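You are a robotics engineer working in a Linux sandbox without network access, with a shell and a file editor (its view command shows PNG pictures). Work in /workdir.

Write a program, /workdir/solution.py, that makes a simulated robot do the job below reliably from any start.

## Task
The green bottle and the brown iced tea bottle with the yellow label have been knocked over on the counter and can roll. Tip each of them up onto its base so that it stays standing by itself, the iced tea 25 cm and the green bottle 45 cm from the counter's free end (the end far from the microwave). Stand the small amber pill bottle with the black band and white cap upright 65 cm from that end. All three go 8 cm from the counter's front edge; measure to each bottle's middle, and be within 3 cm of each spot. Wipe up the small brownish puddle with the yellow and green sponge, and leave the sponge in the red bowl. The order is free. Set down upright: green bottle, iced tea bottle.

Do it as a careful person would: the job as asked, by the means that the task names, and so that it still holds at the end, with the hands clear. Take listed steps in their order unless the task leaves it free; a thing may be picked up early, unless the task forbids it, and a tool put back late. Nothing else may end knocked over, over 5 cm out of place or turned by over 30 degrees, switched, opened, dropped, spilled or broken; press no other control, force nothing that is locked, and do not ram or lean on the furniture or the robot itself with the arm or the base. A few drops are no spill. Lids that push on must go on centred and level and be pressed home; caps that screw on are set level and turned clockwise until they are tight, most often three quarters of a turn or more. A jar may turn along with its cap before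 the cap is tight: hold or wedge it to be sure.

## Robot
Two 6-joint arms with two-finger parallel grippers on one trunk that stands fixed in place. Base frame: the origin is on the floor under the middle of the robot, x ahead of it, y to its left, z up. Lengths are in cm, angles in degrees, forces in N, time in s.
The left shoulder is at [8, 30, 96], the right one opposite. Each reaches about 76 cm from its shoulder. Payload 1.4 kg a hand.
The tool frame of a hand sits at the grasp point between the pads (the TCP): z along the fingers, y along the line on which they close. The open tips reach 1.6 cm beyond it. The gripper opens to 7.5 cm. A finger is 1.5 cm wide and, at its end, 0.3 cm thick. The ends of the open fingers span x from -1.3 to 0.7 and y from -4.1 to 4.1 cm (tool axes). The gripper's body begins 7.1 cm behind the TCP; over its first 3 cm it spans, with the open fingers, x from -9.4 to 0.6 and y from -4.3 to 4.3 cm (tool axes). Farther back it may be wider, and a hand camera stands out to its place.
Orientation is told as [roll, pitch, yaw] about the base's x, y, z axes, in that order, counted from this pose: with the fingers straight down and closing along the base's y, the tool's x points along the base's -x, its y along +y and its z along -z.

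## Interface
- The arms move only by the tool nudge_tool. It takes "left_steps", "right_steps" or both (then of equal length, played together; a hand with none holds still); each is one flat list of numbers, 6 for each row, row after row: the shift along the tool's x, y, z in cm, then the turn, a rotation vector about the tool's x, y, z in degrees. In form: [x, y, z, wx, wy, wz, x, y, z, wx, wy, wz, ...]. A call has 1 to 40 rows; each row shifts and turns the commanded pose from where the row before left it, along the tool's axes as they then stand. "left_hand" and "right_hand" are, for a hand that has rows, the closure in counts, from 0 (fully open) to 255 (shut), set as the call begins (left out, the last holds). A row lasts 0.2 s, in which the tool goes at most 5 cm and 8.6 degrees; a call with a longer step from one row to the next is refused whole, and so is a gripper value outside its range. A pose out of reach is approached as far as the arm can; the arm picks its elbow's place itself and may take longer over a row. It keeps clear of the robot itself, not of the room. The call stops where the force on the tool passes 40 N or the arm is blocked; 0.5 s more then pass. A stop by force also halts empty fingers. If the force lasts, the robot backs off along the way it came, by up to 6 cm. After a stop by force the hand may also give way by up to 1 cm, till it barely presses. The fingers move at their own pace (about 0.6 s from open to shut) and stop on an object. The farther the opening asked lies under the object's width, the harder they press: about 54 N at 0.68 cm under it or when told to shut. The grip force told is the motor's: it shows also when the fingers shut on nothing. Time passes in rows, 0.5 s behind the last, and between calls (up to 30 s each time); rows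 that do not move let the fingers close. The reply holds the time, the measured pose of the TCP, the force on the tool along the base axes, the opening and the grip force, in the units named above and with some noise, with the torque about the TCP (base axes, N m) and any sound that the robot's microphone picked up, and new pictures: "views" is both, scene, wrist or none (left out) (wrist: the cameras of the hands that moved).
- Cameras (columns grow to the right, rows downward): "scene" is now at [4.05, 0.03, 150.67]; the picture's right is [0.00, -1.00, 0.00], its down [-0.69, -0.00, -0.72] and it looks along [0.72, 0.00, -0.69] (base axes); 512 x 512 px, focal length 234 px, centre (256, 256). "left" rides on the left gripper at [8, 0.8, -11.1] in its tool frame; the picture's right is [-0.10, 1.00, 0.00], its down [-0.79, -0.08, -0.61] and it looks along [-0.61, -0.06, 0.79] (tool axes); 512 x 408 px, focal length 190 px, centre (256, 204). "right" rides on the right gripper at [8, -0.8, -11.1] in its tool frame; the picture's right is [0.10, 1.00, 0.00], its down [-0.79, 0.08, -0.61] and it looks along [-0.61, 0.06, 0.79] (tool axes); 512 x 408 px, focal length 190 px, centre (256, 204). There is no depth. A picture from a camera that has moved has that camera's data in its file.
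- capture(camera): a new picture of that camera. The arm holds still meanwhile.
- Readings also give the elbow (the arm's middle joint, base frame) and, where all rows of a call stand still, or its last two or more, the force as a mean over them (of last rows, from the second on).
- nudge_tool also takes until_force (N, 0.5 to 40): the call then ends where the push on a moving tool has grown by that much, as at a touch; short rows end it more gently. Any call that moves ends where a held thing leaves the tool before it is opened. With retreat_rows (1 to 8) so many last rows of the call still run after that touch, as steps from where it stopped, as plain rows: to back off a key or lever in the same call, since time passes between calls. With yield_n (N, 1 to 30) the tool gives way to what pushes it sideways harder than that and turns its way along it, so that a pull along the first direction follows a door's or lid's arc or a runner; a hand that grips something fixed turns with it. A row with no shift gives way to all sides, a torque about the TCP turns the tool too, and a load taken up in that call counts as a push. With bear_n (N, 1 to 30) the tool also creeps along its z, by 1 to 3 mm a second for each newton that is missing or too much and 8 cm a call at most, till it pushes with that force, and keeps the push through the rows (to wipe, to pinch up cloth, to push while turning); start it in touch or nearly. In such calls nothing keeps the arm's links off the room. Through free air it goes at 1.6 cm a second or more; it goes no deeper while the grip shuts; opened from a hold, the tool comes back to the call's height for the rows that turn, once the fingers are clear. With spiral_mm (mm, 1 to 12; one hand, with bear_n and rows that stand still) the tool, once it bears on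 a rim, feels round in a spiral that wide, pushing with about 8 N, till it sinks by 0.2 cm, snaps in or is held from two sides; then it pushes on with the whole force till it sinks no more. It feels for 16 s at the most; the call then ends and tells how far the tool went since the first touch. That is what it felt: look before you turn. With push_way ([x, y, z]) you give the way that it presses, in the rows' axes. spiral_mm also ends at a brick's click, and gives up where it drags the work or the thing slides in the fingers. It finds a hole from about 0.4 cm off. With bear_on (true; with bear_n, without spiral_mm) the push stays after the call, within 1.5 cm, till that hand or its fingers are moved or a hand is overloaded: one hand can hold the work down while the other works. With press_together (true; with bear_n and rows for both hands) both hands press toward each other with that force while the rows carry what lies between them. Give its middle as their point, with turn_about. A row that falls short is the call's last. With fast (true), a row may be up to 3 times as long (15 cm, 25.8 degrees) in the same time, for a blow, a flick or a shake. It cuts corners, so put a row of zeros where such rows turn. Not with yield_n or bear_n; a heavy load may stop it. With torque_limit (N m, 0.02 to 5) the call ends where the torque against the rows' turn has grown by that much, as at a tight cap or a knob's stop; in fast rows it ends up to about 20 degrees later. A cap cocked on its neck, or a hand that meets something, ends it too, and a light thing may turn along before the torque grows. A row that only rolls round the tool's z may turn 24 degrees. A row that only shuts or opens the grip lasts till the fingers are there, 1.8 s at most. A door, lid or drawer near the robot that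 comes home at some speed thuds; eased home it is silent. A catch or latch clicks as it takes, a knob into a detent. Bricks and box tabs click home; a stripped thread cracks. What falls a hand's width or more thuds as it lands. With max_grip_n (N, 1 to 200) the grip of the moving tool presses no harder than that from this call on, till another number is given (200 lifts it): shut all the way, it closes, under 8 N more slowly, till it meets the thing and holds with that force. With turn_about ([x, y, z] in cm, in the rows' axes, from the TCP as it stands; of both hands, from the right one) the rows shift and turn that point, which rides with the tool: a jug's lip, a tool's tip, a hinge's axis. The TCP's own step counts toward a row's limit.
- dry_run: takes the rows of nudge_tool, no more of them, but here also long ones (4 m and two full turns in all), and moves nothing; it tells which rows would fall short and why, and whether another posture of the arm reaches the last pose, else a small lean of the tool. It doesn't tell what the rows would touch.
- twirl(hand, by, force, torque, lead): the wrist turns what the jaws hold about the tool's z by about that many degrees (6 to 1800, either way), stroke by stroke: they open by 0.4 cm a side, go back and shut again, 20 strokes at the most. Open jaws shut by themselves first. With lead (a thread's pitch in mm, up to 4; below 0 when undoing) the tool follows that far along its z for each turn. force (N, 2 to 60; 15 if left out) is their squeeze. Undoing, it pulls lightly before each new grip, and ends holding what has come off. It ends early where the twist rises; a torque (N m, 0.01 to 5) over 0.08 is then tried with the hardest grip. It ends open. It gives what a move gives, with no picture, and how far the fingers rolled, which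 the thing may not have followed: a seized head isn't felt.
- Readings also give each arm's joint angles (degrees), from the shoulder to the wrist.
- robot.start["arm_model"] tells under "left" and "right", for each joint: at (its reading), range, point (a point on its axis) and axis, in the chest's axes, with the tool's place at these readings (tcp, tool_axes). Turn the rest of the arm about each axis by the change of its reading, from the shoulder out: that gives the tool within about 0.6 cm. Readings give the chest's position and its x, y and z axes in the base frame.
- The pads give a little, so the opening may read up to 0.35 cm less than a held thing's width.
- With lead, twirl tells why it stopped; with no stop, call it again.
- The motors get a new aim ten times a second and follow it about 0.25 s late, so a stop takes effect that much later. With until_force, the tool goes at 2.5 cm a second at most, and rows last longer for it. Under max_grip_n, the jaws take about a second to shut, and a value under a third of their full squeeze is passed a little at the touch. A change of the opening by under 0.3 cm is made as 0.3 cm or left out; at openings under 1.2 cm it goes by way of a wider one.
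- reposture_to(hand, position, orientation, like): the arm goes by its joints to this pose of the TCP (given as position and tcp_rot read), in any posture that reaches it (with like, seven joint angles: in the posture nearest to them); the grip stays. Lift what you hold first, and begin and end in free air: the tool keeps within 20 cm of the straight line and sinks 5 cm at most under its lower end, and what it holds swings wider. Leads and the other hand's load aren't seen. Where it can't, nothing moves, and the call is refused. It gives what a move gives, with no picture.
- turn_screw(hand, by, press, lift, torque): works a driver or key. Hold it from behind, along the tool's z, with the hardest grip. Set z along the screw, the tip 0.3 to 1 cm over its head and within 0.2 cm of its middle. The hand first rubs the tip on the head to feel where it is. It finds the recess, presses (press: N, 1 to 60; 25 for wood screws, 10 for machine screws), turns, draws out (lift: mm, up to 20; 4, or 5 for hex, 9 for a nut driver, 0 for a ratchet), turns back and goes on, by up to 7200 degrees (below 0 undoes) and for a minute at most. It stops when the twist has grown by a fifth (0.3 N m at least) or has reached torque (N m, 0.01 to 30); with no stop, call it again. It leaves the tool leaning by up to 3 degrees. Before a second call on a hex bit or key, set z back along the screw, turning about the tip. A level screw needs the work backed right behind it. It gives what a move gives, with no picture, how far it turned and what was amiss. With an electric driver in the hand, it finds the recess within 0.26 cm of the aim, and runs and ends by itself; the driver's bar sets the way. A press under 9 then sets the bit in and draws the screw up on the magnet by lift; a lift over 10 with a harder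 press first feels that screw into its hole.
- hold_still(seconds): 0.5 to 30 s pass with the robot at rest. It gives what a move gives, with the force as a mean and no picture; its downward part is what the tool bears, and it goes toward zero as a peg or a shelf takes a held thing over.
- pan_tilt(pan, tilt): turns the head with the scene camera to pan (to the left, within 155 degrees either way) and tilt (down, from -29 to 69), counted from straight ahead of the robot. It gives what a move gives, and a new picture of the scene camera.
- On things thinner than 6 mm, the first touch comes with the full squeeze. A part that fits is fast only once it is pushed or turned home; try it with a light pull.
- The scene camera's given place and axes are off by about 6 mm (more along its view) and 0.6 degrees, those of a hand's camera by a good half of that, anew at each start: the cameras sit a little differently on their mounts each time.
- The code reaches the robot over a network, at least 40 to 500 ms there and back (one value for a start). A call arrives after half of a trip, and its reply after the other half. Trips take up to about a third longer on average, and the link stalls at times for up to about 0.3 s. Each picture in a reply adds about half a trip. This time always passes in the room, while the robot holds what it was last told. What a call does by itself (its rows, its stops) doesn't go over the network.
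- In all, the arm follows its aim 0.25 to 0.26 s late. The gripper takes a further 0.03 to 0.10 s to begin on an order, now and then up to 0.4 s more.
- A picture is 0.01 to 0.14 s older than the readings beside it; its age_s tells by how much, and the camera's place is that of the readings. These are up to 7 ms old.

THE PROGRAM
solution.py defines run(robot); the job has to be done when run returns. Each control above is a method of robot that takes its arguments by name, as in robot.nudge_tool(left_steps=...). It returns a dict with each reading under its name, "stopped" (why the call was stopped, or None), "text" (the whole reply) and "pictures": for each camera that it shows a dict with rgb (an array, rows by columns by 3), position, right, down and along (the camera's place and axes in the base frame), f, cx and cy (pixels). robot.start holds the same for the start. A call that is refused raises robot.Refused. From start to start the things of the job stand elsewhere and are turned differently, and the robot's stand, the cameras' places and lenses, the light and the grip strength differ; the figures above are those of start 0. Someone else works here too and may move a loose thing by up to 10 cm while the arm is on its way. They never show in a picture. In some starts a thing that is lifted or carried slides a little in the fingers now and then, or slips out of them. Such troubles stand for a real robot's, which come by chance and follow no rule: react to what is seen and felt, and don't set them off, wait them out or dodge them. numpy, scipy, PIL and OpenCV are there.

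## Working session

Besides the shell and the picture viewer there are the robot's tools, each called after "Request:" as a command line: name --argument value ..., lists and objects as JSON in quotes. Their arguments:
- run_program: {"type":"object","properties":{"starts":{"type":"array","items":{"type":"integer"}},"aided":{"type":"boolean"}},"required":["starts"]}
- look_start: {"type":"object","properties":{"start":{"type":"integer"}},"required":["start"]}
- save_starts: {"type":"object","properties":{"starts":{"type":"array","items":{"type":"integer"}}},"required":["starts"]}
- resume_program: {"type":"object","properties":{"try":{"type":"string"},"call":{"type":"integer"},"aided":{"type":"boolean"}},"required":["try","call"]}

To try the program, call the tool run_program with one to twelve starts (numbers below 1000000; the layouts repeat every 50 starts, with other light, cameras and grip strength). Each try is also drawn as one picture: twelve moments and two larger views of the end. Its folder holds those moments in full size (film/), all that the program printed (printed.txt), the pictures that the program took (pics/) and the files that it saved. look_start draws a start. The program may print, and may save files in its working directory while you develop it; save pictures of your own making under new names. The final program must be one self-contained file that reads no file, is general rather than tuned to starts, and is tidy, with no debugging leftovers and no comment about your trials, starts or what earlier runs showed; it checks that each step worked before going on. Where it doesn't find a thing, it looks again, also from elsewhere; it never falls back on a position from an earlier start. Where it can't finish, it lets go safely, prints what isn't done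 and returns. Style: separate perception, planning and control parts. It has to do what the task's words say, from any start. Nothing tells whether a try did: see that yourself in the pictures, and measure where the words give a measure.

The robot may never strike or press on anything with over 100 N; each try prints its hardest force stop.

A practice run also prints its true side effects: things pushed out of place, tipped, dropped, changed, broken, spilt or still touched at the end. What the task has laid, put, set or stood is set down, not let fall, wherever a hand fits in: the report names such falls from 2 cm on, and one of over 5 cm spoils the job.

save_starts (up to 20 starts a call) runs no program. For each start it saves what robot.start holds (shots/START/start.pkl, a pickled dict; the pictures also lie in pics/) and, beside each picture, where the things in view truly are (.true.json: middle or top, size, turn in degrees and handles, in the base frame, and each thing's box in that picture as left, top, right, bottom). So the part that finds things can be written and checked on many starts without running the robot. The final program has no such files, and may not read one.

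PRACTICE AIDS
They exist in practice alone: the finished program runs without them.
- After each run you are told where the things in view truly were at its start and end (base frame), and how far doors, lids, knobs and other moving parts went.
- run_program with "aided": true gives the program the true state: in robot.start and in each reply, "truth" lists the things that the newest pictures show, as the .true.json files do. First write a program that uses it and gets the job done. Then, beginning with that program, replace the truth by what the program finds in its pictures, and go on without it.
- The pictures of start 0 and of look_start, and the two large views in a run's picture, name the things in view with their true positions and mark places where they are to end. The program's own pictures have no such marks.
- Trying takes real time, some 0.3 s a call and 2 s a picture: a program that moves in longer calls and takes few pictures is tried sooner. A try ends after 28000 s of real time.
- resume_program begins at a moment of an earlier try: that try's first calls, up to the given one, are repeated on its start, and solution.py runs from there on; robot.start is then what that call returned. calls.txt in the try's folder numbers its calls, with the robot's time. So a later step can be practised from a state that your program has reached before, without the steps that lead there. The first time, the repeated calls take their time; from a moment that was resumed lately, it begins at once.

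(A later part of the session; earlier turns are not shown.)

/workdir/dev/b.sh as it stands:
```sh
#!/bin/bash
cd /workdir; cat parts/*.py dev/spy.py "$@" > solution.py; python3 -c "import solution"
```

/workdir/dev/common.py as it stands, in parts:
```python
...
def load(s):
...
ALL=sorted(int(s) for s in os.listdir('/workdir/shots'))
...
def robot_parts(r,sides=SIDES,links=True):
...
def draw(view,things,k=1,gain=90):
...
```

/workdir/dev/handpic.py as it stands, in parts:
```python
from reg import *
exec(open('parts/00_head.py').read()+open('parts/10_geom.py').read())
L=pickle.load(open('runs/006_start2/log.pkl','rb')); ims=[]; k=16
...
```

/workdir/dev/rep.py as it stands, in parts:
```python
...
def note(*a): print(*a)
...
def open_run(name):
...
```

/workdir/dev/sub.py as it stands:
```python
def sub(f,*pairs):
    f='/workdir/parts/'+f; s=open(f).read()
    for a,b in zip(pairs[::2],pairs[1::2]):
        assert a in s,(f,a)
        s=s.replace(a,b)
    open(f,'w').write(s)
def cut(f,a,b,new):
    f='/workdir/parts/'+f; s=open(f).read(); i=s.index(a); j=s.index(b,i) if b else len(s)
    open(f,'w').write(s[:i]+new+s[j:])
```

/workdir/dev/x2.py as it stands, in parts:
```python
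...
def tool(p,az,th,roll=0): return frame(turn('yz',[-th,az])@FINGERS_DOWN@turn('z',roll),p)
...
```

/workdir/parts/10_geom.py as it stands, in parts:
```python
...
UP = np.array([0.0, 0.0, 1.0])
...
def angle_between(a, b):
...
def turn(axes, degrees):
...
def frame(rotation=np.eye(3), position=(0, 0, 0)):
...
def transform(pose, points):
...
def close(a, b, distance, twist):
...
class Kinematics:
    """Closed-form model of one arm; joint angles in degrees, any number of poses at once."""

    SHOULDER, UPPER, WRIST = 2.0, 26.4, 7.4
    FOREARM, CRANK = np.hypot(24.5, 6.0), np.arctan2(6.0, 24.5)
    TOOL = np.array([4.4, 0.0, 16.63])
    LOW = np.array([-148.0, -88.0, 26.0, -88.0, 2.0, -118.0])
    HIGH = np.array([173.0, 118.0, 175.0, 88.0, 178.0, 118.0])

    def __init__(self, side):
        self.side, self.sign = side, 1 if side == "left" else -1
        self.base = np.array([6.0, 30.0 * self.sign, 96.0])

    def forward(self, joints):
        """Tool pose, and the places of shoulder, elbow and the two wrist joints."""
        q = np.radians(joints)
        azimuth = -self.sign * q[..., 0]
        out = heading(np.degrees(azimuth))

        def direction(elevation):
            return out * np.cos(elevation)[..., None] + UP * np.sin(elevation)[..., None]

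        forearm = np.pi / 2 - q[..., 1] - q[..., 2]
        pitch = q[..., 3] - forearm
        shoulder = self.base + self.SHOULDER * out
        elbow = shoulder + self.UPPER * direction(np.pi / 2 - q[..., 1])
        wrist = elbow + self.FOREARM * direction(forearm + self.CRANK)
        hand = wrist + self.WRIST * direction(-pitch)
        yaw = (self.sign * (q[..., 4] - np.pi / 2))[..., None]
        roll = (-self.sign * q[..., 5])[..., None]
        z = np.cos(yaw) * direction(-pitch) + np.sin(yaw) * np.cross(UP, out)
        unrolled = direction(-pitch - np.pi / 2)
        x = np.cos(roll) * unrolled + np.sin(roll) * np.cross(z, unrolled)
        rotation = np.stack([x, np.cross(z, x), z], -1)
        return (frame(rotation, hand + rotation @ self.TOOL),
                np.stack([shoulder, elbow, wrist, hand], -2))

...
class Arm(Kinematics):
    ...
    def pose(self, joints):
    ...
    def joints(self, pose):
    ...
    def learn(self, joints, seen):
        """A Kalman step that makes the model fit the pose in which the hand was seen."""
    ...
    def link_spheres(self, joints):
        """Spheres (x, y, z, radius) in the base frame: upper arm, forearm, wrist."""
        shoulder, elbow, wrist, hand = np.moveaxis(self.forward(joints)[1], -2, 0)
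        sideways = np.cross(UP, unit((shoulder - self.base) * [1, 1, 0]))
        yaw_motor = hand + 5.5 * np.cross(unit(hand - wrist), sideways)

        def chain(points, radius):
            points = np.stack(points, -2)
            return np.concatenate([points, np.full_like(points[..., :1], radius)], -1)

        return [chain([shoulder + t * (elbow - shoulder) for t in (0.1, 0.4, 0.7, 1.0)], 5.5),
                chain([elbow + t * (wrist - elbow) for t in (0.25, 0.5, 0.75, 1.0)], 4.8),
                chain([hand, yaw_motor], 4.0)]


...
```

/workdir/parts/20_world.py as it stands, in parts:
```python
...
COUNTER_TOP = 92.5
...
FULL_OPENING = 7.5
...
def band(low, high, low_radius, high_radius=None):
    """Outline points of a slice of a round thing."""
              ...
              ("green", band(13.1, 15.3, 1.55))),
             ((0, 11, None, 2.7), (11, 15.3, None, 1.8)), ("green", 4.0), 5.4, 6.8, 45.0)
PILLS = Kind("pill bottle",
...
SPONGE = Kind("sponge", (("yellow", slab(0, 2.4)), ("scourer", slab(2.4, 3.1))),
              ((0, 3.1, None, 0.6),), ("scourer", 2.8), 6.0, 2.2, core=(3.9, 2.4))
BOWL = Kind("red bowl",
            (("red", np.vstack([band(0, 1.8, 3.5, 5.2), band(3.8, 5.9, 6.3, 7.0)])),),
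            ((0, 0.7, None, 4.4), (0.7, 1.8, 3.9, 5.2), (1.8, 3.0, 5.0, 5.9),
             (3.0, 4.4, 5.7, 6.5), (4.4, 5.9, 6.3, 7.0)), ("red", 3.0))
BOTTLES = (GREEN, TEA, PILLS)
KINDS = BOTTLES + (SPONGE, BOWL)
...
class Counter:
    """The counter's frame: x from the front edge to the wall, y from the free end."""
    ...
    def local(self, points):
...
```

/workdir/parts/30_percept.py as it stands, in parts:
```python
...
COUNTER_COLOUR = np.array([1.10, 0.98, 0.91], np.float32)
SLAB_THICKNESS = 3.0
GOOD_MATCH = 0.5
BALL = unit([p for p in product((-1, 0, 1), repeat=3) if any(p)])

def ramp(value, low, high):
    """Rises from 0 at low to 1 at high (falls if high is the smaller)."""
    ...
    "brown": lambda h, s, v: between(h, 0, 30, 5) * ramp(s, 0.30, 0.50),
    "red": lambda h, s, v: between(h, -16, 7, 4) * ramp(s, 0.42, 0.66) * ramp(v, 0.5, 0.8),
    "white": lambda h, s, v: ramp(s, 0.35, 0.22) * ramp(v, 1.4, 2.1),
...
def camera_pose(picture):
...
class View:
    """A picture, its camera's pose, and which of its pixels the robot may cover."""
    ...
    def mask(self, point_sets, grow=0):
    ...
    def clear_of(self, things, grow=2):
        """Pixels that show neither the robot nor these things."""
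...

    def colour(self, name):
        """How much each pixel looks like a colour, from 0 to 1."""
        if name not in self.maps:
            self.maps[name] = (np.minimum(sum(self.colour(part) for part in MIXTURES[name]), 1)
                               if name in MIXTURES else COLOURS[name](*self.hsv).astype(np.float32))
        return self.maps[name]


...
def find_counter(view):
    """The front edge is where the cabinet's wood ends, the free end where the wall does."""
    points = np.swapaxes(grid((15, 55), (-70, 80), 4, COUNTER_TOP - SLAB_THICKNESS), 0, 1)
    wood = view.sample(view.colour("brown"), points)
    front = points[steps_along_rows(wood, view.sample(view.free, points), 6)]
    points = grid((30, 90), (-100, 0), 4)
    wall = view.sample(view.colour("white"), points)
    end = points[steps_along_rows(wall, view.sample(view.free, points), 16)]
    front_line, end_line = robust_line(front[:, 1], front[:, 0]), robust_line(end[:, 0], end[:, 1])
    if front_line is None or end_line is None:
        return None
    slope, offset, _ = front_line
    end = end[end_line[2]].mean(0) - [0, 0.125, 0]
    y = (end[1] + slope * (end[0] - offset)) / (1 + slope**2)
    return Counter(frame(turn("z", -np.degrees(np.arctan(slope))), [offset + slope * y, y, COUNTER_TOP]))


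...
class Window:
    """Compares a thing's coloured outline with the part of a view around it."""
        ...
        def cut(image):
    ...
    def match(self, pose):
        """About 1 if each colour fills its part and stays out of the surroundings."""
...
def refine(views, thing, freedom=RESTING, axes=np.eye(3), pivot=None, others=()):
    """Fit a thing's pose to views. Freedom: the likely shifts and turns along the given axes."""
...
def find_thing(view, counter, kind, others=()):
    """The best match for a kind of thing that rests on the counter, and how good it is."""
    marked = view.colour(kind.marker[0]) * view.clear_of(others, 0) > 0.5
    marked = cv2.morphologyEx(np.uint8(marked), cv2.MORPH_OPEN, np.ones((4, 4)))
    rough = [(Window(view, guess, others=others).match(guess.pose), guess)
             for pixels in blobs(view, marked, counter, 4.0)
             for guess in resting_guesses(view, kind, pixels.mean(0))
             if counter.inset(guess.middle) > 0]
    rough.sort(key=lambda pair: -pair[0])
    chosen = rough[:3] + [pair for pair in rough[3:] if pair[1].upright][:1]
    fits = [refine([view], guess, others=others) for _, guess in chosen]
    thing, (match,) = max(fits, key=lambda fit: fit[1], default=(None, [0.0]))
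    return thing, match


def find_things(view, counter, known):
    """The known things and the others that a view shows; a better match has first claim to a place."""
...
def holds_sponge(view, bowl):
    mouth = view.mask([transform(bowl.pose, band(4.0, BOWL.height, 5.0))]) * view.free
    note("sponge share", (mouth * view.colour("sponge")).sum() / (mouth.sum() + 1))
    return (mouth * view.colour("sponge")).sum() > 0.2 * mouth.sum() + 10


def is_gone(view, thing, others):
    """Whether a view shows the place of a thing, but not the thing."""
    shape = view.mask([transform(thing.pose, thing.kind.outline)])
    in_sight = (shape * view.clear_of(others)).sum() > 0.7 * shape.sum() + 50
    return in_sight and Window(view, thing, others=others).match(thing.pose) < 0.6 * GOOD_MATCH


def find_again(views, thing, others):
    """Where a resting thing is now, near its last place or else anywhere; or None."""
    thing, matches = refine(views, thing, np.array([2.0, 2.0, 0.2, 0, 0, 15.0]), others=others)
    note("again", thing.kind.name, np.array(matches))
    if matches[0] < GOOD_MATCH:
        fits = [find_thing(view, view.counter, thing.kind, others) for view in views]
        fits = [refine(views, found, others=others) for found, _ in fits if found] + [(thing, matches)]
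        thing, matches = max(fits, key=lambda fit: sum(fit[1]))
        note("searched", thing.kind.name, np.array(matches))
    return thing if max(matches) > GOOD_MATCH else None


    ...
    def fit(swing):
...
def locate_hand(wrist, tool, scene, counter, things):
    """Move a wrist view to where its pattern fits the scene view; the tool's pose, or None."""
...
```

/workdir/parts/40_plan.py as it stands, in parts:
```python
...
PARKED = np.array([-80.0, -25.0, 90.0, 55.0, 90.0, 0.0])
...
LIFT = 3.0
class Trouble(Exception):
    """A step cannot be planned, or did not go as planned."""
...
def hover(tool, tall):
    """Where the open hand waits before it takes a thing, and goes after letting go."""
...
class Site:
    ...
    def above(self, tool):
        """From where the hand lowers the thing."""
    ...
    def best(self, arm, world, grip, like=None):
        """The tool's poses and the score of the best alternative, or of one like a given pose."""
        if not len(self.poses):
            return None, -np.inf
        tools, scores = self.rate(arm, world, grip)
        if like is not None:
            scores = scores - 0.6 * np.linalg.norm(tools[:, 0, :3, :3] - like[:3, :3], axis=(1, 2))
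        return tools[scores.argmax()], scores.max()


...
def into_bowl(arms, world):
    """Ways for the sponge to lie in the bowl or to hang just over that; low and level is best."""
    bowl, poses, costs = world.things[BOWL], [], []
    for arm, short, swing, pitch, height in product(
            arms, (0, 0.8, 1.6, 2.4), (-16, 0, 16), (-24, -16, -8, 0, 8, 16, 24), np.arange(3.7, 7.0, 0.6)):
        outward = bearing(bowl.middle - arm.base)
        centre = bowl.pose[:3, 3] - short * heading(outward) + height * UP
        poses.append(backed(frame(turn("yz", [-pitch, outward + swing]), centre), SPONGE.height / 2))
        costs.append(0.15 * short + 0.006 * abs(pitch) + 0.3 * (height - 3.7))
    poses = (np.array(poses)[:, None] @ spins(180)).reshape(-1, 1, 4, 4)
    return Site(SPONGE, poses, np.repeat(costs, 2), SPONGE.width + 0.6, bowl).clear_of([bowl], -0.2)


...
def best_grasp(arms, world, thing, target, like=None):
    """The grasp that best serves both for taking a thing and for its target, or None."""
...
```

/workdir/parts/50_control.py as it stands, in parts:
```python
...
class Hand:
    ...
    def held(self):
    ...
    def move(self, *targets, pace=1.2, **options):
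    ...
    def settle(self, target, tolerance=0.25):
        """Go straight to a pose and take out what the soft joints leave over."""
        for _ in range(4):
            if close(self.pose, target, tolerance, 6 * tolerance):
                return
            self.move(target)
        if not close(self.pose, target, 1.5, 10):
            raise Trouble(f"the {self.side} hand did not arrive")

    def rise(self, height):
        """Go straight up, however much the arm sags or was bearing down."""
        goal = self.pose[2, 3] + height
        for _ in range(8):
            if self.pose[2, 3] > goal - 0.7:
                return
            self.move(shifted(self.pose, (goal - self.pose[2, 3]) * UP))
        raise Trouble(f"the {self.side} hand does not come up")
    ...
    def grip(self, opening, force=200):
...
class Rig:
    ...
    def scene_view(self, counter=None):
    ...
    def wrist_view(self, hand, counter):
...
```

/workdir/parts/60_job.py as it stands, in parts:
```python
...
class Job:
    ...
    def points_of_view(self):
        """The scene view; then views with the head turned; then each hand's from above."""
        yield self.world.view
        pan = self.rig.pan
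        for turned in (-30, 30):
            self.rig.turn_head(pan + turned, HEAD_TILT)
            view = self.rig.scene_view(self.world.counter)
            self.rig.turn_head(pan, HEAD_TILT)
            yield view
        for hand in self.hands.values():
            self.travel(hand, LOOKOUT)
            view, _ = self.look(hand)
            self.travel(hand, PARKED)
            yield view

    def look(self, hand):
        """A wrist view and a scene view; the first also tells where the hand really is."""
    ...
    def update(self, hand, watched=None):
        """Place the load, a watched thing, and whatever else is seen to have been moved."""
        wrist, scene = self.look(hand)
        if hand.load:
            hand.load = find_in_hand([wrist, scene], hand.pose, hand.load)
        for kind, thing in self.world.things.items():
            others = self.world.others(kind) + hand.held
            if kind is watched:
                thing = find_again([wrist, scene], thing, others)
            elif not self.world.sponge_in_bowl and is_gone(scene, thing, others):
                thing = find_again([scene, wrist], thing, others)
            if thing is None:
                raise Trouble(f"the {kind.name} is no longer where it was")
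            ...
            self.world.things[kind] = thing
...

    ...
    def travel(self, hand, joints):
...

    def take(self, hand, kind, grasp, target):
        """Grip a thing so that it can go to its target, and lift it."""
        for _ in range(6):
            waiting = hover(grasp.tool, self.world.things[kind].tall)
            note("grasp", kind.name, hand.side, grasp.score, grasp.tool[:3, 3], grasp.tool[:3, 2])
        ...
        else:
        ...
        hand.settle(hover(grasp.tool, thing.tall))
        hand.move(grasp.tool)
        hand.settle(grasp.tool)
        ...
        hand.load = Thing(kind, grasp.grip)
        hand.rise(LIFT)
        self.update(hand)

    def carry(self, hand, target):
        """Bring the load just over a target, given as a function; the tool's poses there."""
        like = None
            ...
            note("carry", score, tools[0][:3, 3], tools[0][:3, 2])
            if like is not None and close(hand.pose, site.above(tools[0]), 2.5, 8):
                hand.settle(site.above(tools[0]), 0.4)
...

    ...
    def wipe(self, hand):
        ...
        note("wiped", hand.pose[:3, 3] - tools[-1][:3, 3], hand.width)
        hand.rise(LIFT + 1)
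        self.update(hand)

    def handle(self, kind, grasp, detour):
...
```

View /workdir/view/m.png

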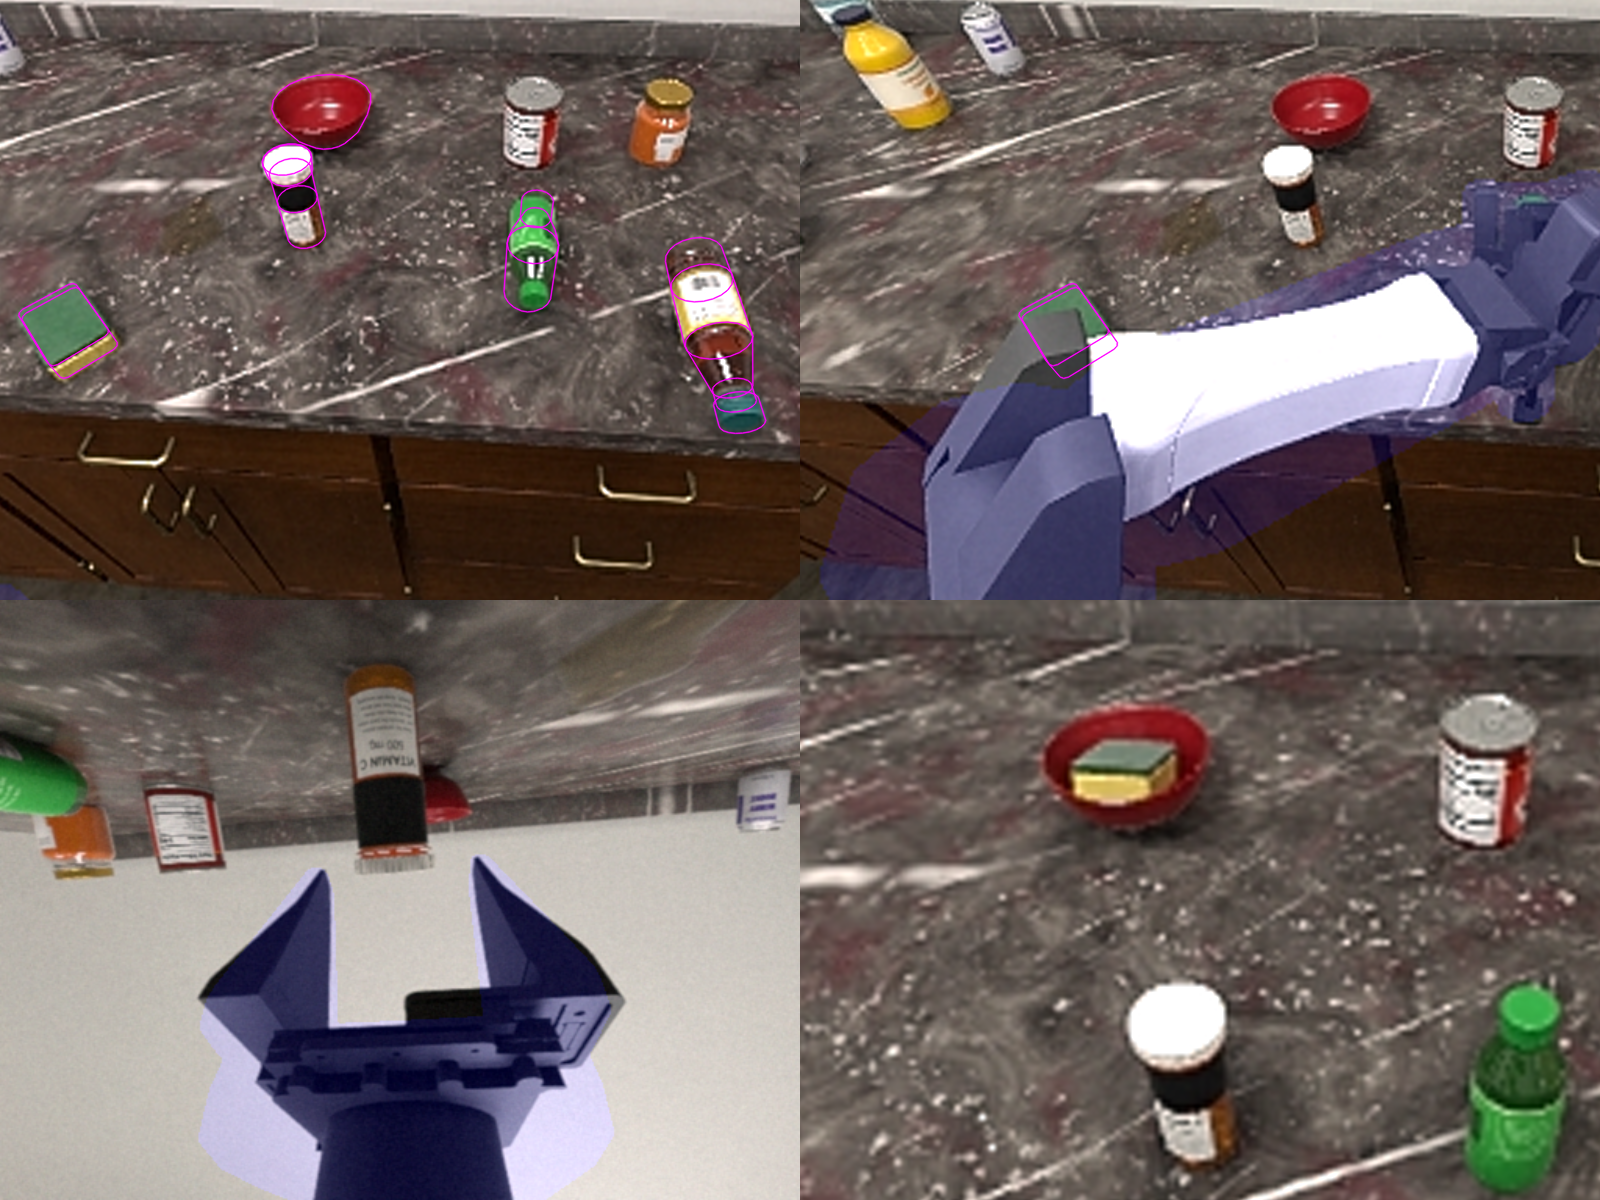

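```bash
cd /workdir; export OMP_NUM_THREADS=1
cat > /tmp/e4.py <<'EOF'
import sys; sys.path.insert(0,'/workdir/dev')
from sub import *
sub('10_geom.py','the places of shoulder, elbow and the two wrist joints.','the places of shoulder, elbow, the forearm\'s bend and two wrist joints.',
'''    SHOULDER, UPPER, WRIST = 2.0, 26.4, 7.4
    FOREARM, CRANK = np.hypot(24.5, 6.0), np.arctan2(6.0, 24.5)''','''    SHOULDER, UPPER, BEND, LOWER, WRIST = 2.0, 26.4, 6.0, 24.5, 7.4
    FOREARM, CRANK = np.hypot(LOWER, BEND), np.arctan2(BEND, LOWER)''',
'''        wrist = elbow + self.FOREARM * direction(forearm + self.CRANK)
''','''        bend = elbow + self.BEND * direction(forearm + np.pi / 2)
        wrist = bend + self.LOWER * direction(forearm)
''','np.stack([shoulder, elbow, wrist, hand], -2)','np.stack([shoulder, elbow, bend, wrist, hand], -2)',
'shoulder, elbow, wrist, hand = np.moveaxis','shoulder, elbow, bend, wrist, hand = np.moveaxis',
'chain([elbow + t * (wrist - elbow) for t in (0.25, 0.5, 0.75, 1.0)], 4.8),','chain([elbow] + [bend + t * (wrist - bend) for t in (0, 0.25, 0.5, 0.75, 1.0)], 4.8),')
sub('20_world.py','("green", 4.0)','("green", 6.5)',
'(("red", np.vstack([band(0, 1.8, 3.5, 5.2), band(3.8, 5.9, 6.3, 7.0)])),),','(("red", np.vstack([band(0, 1.8, 3.5, 5.2), band(3.8, 5.9, 6.3, 7.0)])),\n             (None, band(5.8, 5.9, 5.2))),')
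sub('30_percept.py','ramp(s, 0.42, 0.66) * ramp(v, 0.5, 0.8)','ramp(s, 0.42, 0.66) * ramp(v, 0.25, 0.5)',
'''    rough.sort(key=lambda pair: -pair[0])
    chosen = rough[:3] + [pair for pair in rough[3:] if pair[1].upright][:1]
    fits = [refine([view], guess, others=others) for _, guess in chosen]
''','''    chosen = []
    for _, guess in sorted(rough, key=lambda pair: -pair[0]):
        if not any(close(guess.pose, other.pose, 8, 45) for other in chosen):
            chosen.append(guess)
    chosen = chosen[:4] + [guess for guess in chosen[4:] if guess.tall][:1]
    fits = [refine([view], guess, others=others) for guess in chosen]
''','> 0.2 * mouth.sum() + 10','> 0.06 * mouth.sum() + 5',
'''    if matches[0] < GOOD_MATCH:
''','''    if max(matches) < 1.2 * GOOD_MATCH or matches[0] < 0.8 * GOOD_MATCH:
''','return thing if max(matches) > GOOD_MATCH else None','return thing if max(matches) > 0.8 * GOOD_MATCH else None')
EOF
python3 /tmp/e4.py
cat > dev/t_scene.py <<'EOF'
from common import *
for s in ALL[int(sys.argv[1])::int(sys.argv[2])]:
    d,T,C=load(s); p=d['pictures']['scene']; t0=time.time()
    v=View(p,camera_pose(p),robot_parts(d)); c=find_counter(v)
    if c is None: print(s,'no counter'); c=C
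    v=View(p,camera_pose(p),robot_parts(d),c)
    out='%4d'%s; F=find_things(v,c,{})
    for k in KINDS:
        vis=(v.mask([transform(T[k].pose,k.outline)])*v.free).sum()/(v.mask([transform(T[k].pose,k.outline)]).sum()+1)
        if k not in F: out+=' | none (vis %.1f)      '%vis; continue
        t=F[k]; m=Window(v,t).match(t.pose)
        e=c.local(t.middle)-C.local(T[k].middle); a=angle_between(t.axis,T[k].axis) if k is not SPONGE else 90-abs(90-angle_between(t.pose[:3,0],T[k].pose[:3,0]))
        out+=' |%s %.2f %4.1f %4.1f %3.0f%s'%(k.name[0],m,e[0],e[1],a,'!!(%.1f)'%vis if a>12 or np.hypot(*e[:2])>3.5 else '')
    print(out,'%.1fs'%(time.time()-t0),flush=True)
EOF
cd dev; (python3 t_scene.py 0 2 > /tmp/a.txt & python3 t_scene.py 1 2 > /tmp/b.txt; wait); sort -n /tmp/a.txt /tmp/b.txt
python3 - <<'EOF'
from rep import *
rig,R,K=open_run('009_start1')
rig.reply=R[4]; C=find_counter(rig.scene_view()); ims=[]
for i in (8,25,69,108,179,202):
    rig.reply=R[i]; ims.append(draw(rig.scene_view(C),[],1)[130:])
cv2.imwrite('../view/m.png',np.vstack([np.hstack(ims[:3]),np.hstack(ims[3:])])[...,::-1])
EOF
```

```text
   0 |g 0.89 -0.3  0.3   0 |i 0.85 -0.6 -0.0   1 |p 0.83  0.1  0.5   0 | none (vis 0.0)       |r 0.83 -0.0  0.3   0 2.5s
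   1 |g 0.87 -0.7 -0.1   1 |i 0.79 -0.7 -0.3   1 |p 0.80 -0.3 -0.3   0 | none (vis 0.0)       |r 0.78 -0.7 -0.6   0 2.6s
   2 |g 0.86 -1.0 -1.0   0 |i 0.80 -0.7 -0.6   1 |p 0.80 -1.0 -1.5   0 | none (vis 0.0)       |r 0.70 -1.1 -1.9   0 2.6s
   3 |g 0.84 -0.8 -0.4   0 |i 0.83 -0.6 -0.3   0 |p 0.82 -0.6 -0.7   0 | none (vis 0.0)       |r 0.74 -1.1 -1.1   0 2.9s
   4 |g 0.89 -0.7  0.1   0 |i 0.75 -0.7 -0.2   1 |p 0.80 -0.3  0.0   0 |s 0.87 -0.4 -0.1   0 |r 0.83 -0.7 -0.1   0 4.0s
   5 |g 0.92 -13.6 42.1  93!!(1.0) |i 0.81 -0.5 -0.1   0 |p 0.83  0.1  0.6   0 | none (vis 0.2)       |r 0.87 -0.0  0.3   0 3.8s
   6 |g 0.88 -0.7 -0.4   0 |i 0.79 -0.7 -0.3   0 |p 0.78 -0.6 -0.7   0 | none (vis 0.0)       |r 0.66 -1.0 -0.8   0 2.8s
   7 |g 0.88 -0.6 -0.3   1 |i 0.77 -0.7 -0.4   1 |p 0.82 -0.2 -0.3   0 |s 0.89 -0.3 -0.3   1 |r 0.84 -0.4 -0.4   0 3.4s
   8 |g 0.88 -0.8 -1.1   1 |i 0.80 -0.7 -1.1   1 |p 0.78 -0.4 -1.2   0 | none (vis 0.2)       |r 0.79 -1.0 -1.5   0 2.6s
   9 |g 0.89 -0.2  0.6   0 |i 0.84 -0.5  0.1   1 |p 0.84  0.3  1.1   0 | none (vis 0.0)       |r 0.84  0.4  0.8   0 2.8s
  10 |g 0.83 -1.2 -1.5   0 |i 0.76 -1.0 -1.2   0 |p 0.73 -0.8 -2.1   0 |s 0.76 -0.5 -2.4   4 |r 0.69 -1.6 -2.1   0 3.1s
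  11 |g 0.87 -0.5 -0.3   0 |i 0.77 -0.6 -0.6   0 |p 0.80  0.0 -0.2   0 | none (vis 0.1)       |r 0.64 -0.4 -0.5   0 2.9s
  12 |g 0.85 -0.6 -0.6   1 |i 0.76 -0.7 -0.7   1 |p 0.79 -0.2 -0.6   0 | none (vis 0.0)       |r 0.81 -0.7 -0.8   0 3.3s
  13 |g 0.88 -0.9 -0.7   0 |i 0.81 -0.7 -0.5   0 |p 0.76 -0.8 -1.2   0 | none (vis 0.1)       |r 0.75 -1.2 -1.4   0 3.3s
  14 |g 0.87 -0.5 -0.2   0 |i 0.81 -0.6 -0.4   1 |p 0.83 -0.1 -0.2   0 |s 0.83 -0.4 -0.2   0 |r 0.81 -0.7 -0.4   0 3.6s
  15 |g 0.88 -0.6  0.5   0 |i 0.82 -0.6  0.3   1 |p 0.82 -0.4  0.3   0 | none (vis 0.0)       |r 0.70 -0.4 -0.0   0 3.0s
  16 |g 0.86 -0.5  0.4   0 |i 0.83 -0.6  0.1   0 |p 0.80 -0.2  0.6   0 | none (vis 0.0)       |r 0.82 -0.4  0.1   0 2.9s
  17 |g 0.86 -1.1 -1.2   1 |i 0.74 -1.0 -1.0   1 |p 0.76 -0.8 -1.9   0 |s 0.89 -0.5 -1.9   1 |r 0.74 -1.7 -2.0   0 3.7s
  18 |g 0.90 -0.3  0.2   0 |i 0.82 -0.6 -0.2   2 |p 0.84  0.2  0.5   0 | none (vis 0.0)       |r 0.84  0.1  0.2   0 2.8s
  19 |g 0.88 -1.0 -1.7   0 |i 0.79 -0.7 -1.5   1 |p 0.80 -0.5 -2.0   0 | none (vis 0.0)       |r 0.77 -1.1 -2.1   0 3.3s
  20 |g 0.88 -0.8 -0.4   0 |i 0.78 -0.6 -0.5   1 |p 0.79 -0.5 -0.6   0 | none (vis 0.0)       |r 0.78 -0.9 -0.8   0 2.8s
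  21 |g 0.87 -0.8 -1.0   0 |i 0.77 -0.8 -0.9   1 |p 0.73 -0.5 -1.2   0 | none (vis 0.1)       |r 0.70 -0.6 -1.1   0 2.7s
  22 |g 0.89 -0.3  0.2   1 |i 0.81 -0.6 -0.1   1 |p 0.81  0.3  0.6   0 | none (vis 0.0)       |r 0.87  0.4  0.5   0 2.8s
  23 |g 0.88 -1.0 -1.0   0 |i 0.79 -0.9 -0.9   1 |p 0.79 -0.6 -1.4   0 |s 0.87 -0.5 -1.5   1 |r 0.72 -1.0 -1.6   0 3.5s
  24 |g 0.86 -0.9 -1.0   0 |i 0.77 -0.7 -1.0   1 |p 0.76 -0.4 -1.3   0 |s 0.88 -0.3 -1.4   0 |r 0.59 -0.4 -1.5   0 3.6s
  25 |g 0.89 -0.5  0.1   0 |i 0.82 -0.7 -0.1   1 |p 0.79 -0.1  0.2   0 | none (vis 0.0)       |r 0.79 -0.3 -0.0   0 2.8s
  26 |g 0.87 -0.8 -0.7   0 |i 0.77 -0.7 -0.7   1 |p 0.78 -0.5 -1.0   0 |s 0.83 -0.3 -1.0   0 |r 0.63 -0.6 -1.3   0 3.4s
  27 |g 0.86 -0.6 -0.3   0 |i 0.83 -0.7 -0.3   1 |p 0.74 -0.3 -0.3   0 | none (vis 0.0)       |r 0.83 -0.5 -0.5   0 2.8s
  28 |g 0.87 -0.6 -0.5   0 |i 0.79 -0.9 -0.5   1 |p 0.78 -0.3 -0.5   0 |s 0.80 -0.4 -0.5   1 |r 0.81 -0.2 -0.5   0 3.1s
  29 |g 0.86 -0.5  0.0   0 |i 0.82 -0.7 -0.1   1 |p 0.80  0.1  0.3   0 | none (vis 0.0)       |r 0.81 -0.2 -0.1   0 2.9s
  30 |g 0.87 -0.5  0.0   0 |i 0.79 -0.6 -0.3   1 |p 0.76 -0.1  0.3   0 |s 0.86 -0.2  0.2   1 |r 0.81 -0.3 -0.0   0 2.5s
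  31 |g 0.89 -0.2  1.0   1 |i 0.80 -0.4  0.4   1 |p 0.83  0.2  1.4   0 |s 0.87 -0.2  1.5   2 |r 0.77 -0.1  1.1   0 3.0s
  32 |g 0.87 -1.0 -1.6   1 |i 0.74 -0.8 -1.5   2 |p 0.80 -0.7 -2.2   0 |s 0.86 -0.5 -2.3   0 |r 0.77 -1.6 -2.2   0 3.3s
  33 |g 0.88 -0.8 -1.0   0 |i 0.78 -0.7 -0.9   1 |p 0.83 -0.6 -1.3   0 |s 0.80 -0.5 -1.3   0 |r 0.80 -1.2 -1.4   0 2.6s
  34 |g 0.87 -0.3  0.2   1 |i 0.81 -0.5 -0.4   1 |p 0.83  0.4  0.7   0 |s 0.83 -0.0  0.7   1 |r 0.82  0.2  0.3   0 3.1s
  35 |g 0.86 -0.8 -0.9   0 |i 0.79 -0.7 -0.9   0 |p 0.79 -0.5 -1.2   0 | none (vis 0.0)       |r 0.76 -1.2 -1.4   0 2.7s
  36 |g 0.82 -1.0 -0.9   1 |i 0.78 -0.8 -0.7   0 |p 0.77 -0.8 -1.3   0 | none (vis 0.0)       |r 0.73 -1.7 -1.7   0 3.1s
  37 |g 0.89 -0.4 -0.4   1 |i 0.79 -0.6 -0.7   1 |p 0.81  0.1 -0.2   0 |s 0.81 -0.3 -0.2   0 |r 0.84 -0.0 -0.3   0 3.4s
  38 |g 0.88 -0.5 -0.7   1 |i 0.78 -0.8 -0.8   2 |p 0.80 -0.1 -0.7   0 | none (vis 0.3)       |r 0.85  0.1 -0.6   0 2.8s
  39 |g 0.87 -0.5 -0.0   0 |i 0.82 -0.6 -0.2   0 |p 0.81  0.0  0.2   0 |s 0.80 -0.4  0.1   0 |r 0.84 -0.2 -0.1   0 3.6s
  40 |g 0.88 -0.4  0.3   1 |i 0.78 -0.6  0.1   2 |p 0.78 -0.1  0.4   0 |s 0.80 -0.2  0.2   1 |r 0.84 -0.1  0.2   0 3.1s
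  41 |g 0.88 -0.6 -0.3   1 |i 0.77 -0.7 -0.6   2 |p 0.75 -0.1 -0.4   0 |s 0.87 -0.2 -0.3   1 |r 0.78 -0.4 -0.5   0 3.1s
  42 |g 0.88 -0.8 -0.8   0 |i 0.78 -0.6 -0.9   1 |p 0.81 -0.5 -1.0   0 | none (vis 0.0)       |r 0.76 -1.3 -1.3   0 3.0s
  43 |g 0.86 -0.9 -1.1   1 |i 0.77 -0.7 -1.0   1 |p 0.76 -0.5 -1.5   0 | none (vis 0.0)       |r 0.69 -0.7 -1.6   0 2.6s
  44 |g 0.86 -0.6 -0.1   1 |i 0.79 -0.7 -0.4   1 |p 0.79  0.0 -0.1   0 |s 0.72  0.1 -0.9  76!!(0.2) |r 0.64 -0.5 -0.3   0 3.3s
  45 |g 0.87 -0.7 -0.8   0 |i 0.77 -0.7 -0.9   1 |p 0.77 -0.2 -1.0   0 |s 0.86 -0.3 -1.1   0 |r 0.57 -0.8 -1.2   0 3.0s
  46 |g 0.88 -0.8 -0.7   1 |i 0.75 -0.8 -0.8   1 |p 0.82 -0.3 -1.0   0 |s 0.85 -0.3 -1.0   0 |r 0.81 -0.9 -1.1   0 3.2s
  47 |g 0.90 -0.8 -0.6   1 |i 0.76 -0.9 -0.6   2 |p 0.77 -0.4 -0.9   0 |s 0.75 -0.5 -1.2   1 |r 0.58 -0.1 -0.8   0 3.5s
  48 |g 0.88 -0.7 -0.6   1 |i 0.76 -0.7 -0.7   1 |p 0.79 -0.3 -0.7   0 |s 0.87 -0.3 -0.6   1 |r 0.78 -0.7 -0.9   0 3.0s
  49 |g 0.88 -0.6 -0.1   1 |i 0.77 -0.7 -0.4   2 |p 0.76 -0.1 -0.1   0 |s 0.84 -0.3 -0.2   1 |r 0.85 -0.6 -0.3   0 3.1s
  50 |g 0.89 -0.8 -0.4   0 |i 0.82 -0.7 -0.3   1 |p 0.79 -0.6 -0.8   0 | none (vis 0.0)       |r 0.78 -1.0 -0.9   0 2.2s
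  51 |g 0.88 -0.2 -0.0   0 |i 0.83 -0.6 -0.4   1 |p 0.83  0.5  0.5   0 | none (vis 0.0)       |r 0.86  0.9  0.6   0 2.5s
 104 |g 0.89 -0.5  1.2   1 |i 0.77 -0.5  0.7   1 |p 0.81 -0.3  1.3   0 |s 0.86 -0.4  1.2   0 |r 0.81 -0.4  1.1   0 3.0s
 113 |g 0.90 -0.1  0.6   1 |i 0.83 -0.6  0.2   0 |p 0.84  0.5  1.6   0 | none (vis 0.1)       |r 0.87  1.0  1.4   0 2.9s
1000 |g 0.86 -0.5 -0.0   0 |i 0.81 -0.8 -0.2   1 |p 0.78 -0.0  0.0   0 | none (vis 0.0)       |r 0.80 -0.2 -0.2   0 2.7s
```

View /workdir/view/m.png

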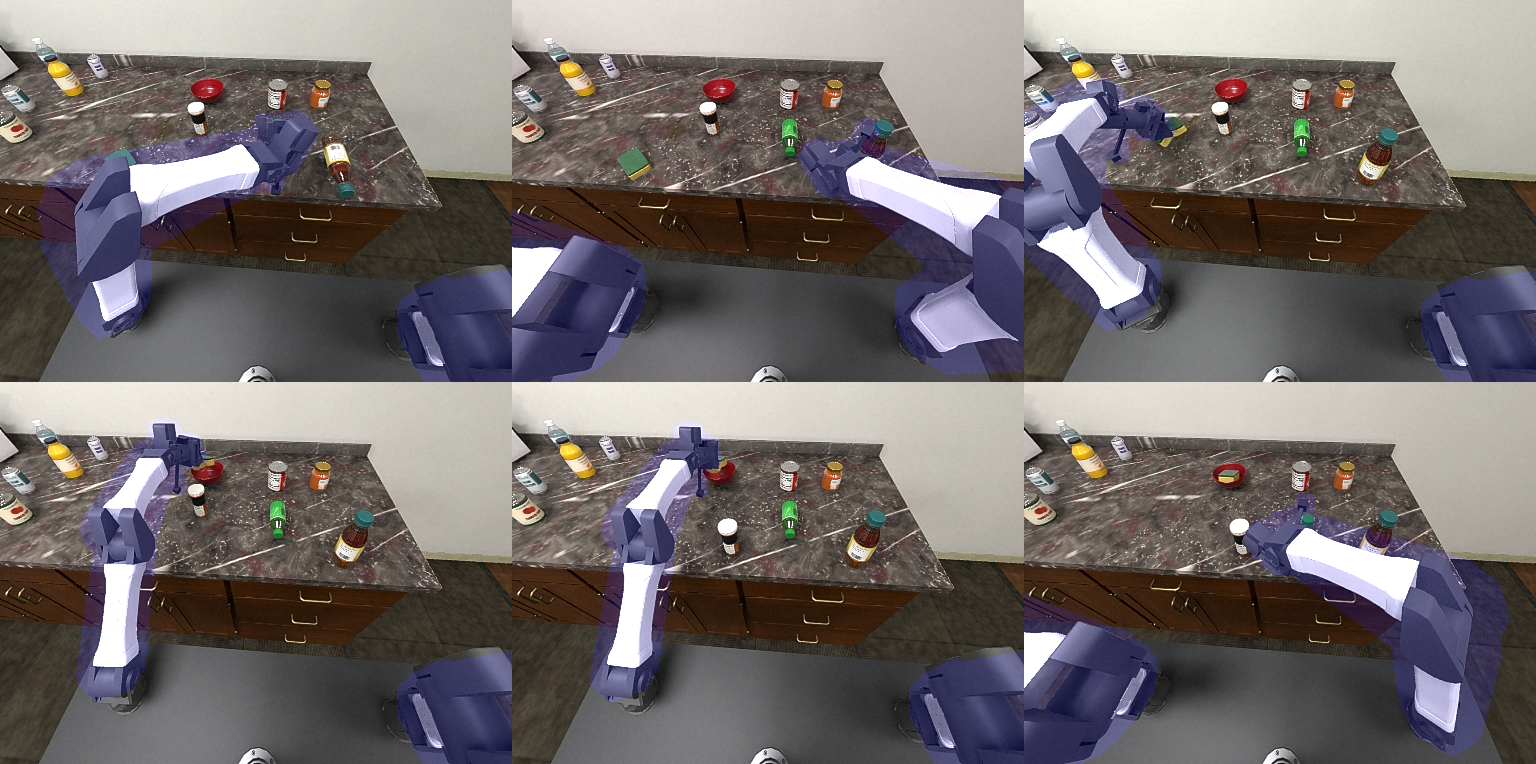

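```bash
cd /workdir; export OMP_NUM_THREADS=1
cat > /tmp/e5.py <<'EOF'
import sys; sys.path.insert(0,'/workdir/dev')
from sub import *
sub('30_percept.py','SLAB_THICKNESS = 3.0\n','SLAB_THICKNESS = 3.0\nEDGE_BLUR = 0.5    # bright or coloured ground seems to reach so far over the counter\'s edges\n',
'''    return Counter(frame(turn("z", -np.degrees(np.arctan(slope))), [offset + slope * y, y, COUNTER_TOP]))''',
'''    corner = [offset + slope * y - EDGE_BLUR, y - EDGE_BLUR, COUNTER_TOP]
    return Counter(frame(turn("z", -np.degrees(np.arctan(slope))), corner))''',
'''    def colour(self, name):''','''    def share_in_sight(self, thing, others):
        shape = self.mask([transform(thing.pose, thing.kind.outline)])
        return (shape * self.clear_of(others, 0)).sum() / (shape.sum() + 20)

    def colour(self, name):''',
'''    thing, (match,) = max(fits, key=lambda fit: fit[1], default=(None, [0.0]))
    return thing, match
''','''    fits = [(thing, match * ramp(view.share_in_sight(thing, others), 0, 0.6)) for thing, (match,) in fits]
    return max(fits, key=lambda fit: fit[1], default=(None, 0.0))
''','''    shape = view.mask([transform(thing.pose, thing.kind.outline)])
    in_sight = (shape * view.clear_of(others)).sum() > 0.7 * shape.sum() + 50
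    return in_sight and Window(view, thing, others=others).match(thing.pose) < 0.6 * GOOD_MATCH
''','''    return (view.share_in_sight(thing, others) > 0.7
            and Window(view, thing, others=others).match(thing.pose) < 0.6 * GOOD_MATCH)
''')
sub('40_plan.py','scores - 0.6 * np.linalg.norm','scores - 2 * np.linalg.norm',
'np.arange(3.7, 7.0, 0.6)','(3.7, 4.3, 4.9, 5.5, 6.2, 7.0, 8.0)')
cut('60_job.py','        for _ in range(6):\n            waiting','        hand.move(grasp.tool)','''        for _ in range(4):
            note("grasp", kind.name, hand.side, grasp.score, grasp.tool[:3, 3], grasp.tool[:3, 2])
            self.travel(hand, hand.arm.joints(hover(grasp.tool, self.world.things[kind].tall)))
            self.update(hand, kind)
            thing = self.world.things[kind]
            grasp = best_grasp([hand.arm], self.world, thing, target, grasp.tool)
            if grasp is None:
                raise Trouble(f"the {hand.side} hand cannot take the {kind.name} where it is now")
            if close(hand.pose, hover(grasp.tool, thing.tall), 3, 8):
                break
        else:
            raise Trouble(f"the {hand.side} hand does not come to rest over the {kind.name}")
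        hand.settle(hover(grasp.tool, thing.tall))
''')
sub('60_job.py','''        if hand.load:
            hand.load = find_in_hand''','''        if hand.load and hand.load.kind in BOTTLES:
            hand.load = find_in_hand''',
'''        hand.rise(LIFT)
        self.update(hand)

    def carry''','''        hand.rise(LIFT)
        self.update(hand)

    def carry''',
'''            self.update(hand)
            if not site.tall or angle_between(hand.held[0].axis, UP) < 7:
                break
''','''            if site.tall:
                self.update(hand)
            if not site.tall or angle_between(hand.held[0].axis, UP) < 7:
                break
''','''        hand.rise(LIFT + 1)
        self.update(hand)
''','''        hand.rise(LIFT + 1)
''','close(hand.pose, site.above(tools[0]), 2.5, 8)','close(hand.pose, site.above(tools[0]), 3, 10)',
'''        self.travel(hand, PARKED)
        hand.grip(FULL_OPENING)

    # ---- when''','''        self.park(hand)

    # ---- when''','''                self.travel(hand, PARKED)
                return hand.grip(FULL_OPENING)
''','''                return self.park(hand)
''','''    def take(self''','''    def park(self, hand):
        self.travel(hand, PARKED)
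        if hand.width < FULL_OPENING - 0.3:
            hand.grip(FULL_OPENING)

    def take(self''')
EOF
python3 /tmp/e5.py; dev/b.sh; cd dev; python3 - <<'EOF'
from rep import *
rig,R,K=open_run('009_start1')
rig.reply=R[4]; C=find_counter(rig.scene_view()); S=rig.scene_view(C); F=find_things(S,C,{}); hand=rig.hands['left']
print(F[BOWL].middle)
for i in (6,38,57,69,108,177,179):
    rig.reply=R[i]; v=rig.wrist_view(hand,C); tool=locate_hand(v,hand.pose,S,C,list(F.values()))
    if tool is not None: hand.arm.learn(hand.joints,tool)
    v.pose=hand.pose@hand.mount
    if i>100: print(i,tool is not None,find_again([v,rig.scene_view(C)],F[BOWL],[]).middle)
rig.reply=R[213]; find_things(rig.scene_view(C),C,{})
EOF
```

```text
[77.66 26.93 95.45]
108 True [78.05 27.   95.38]
177 True [78.31 27.1  95.46]
179 True [78.29 27.07 95.48]
```

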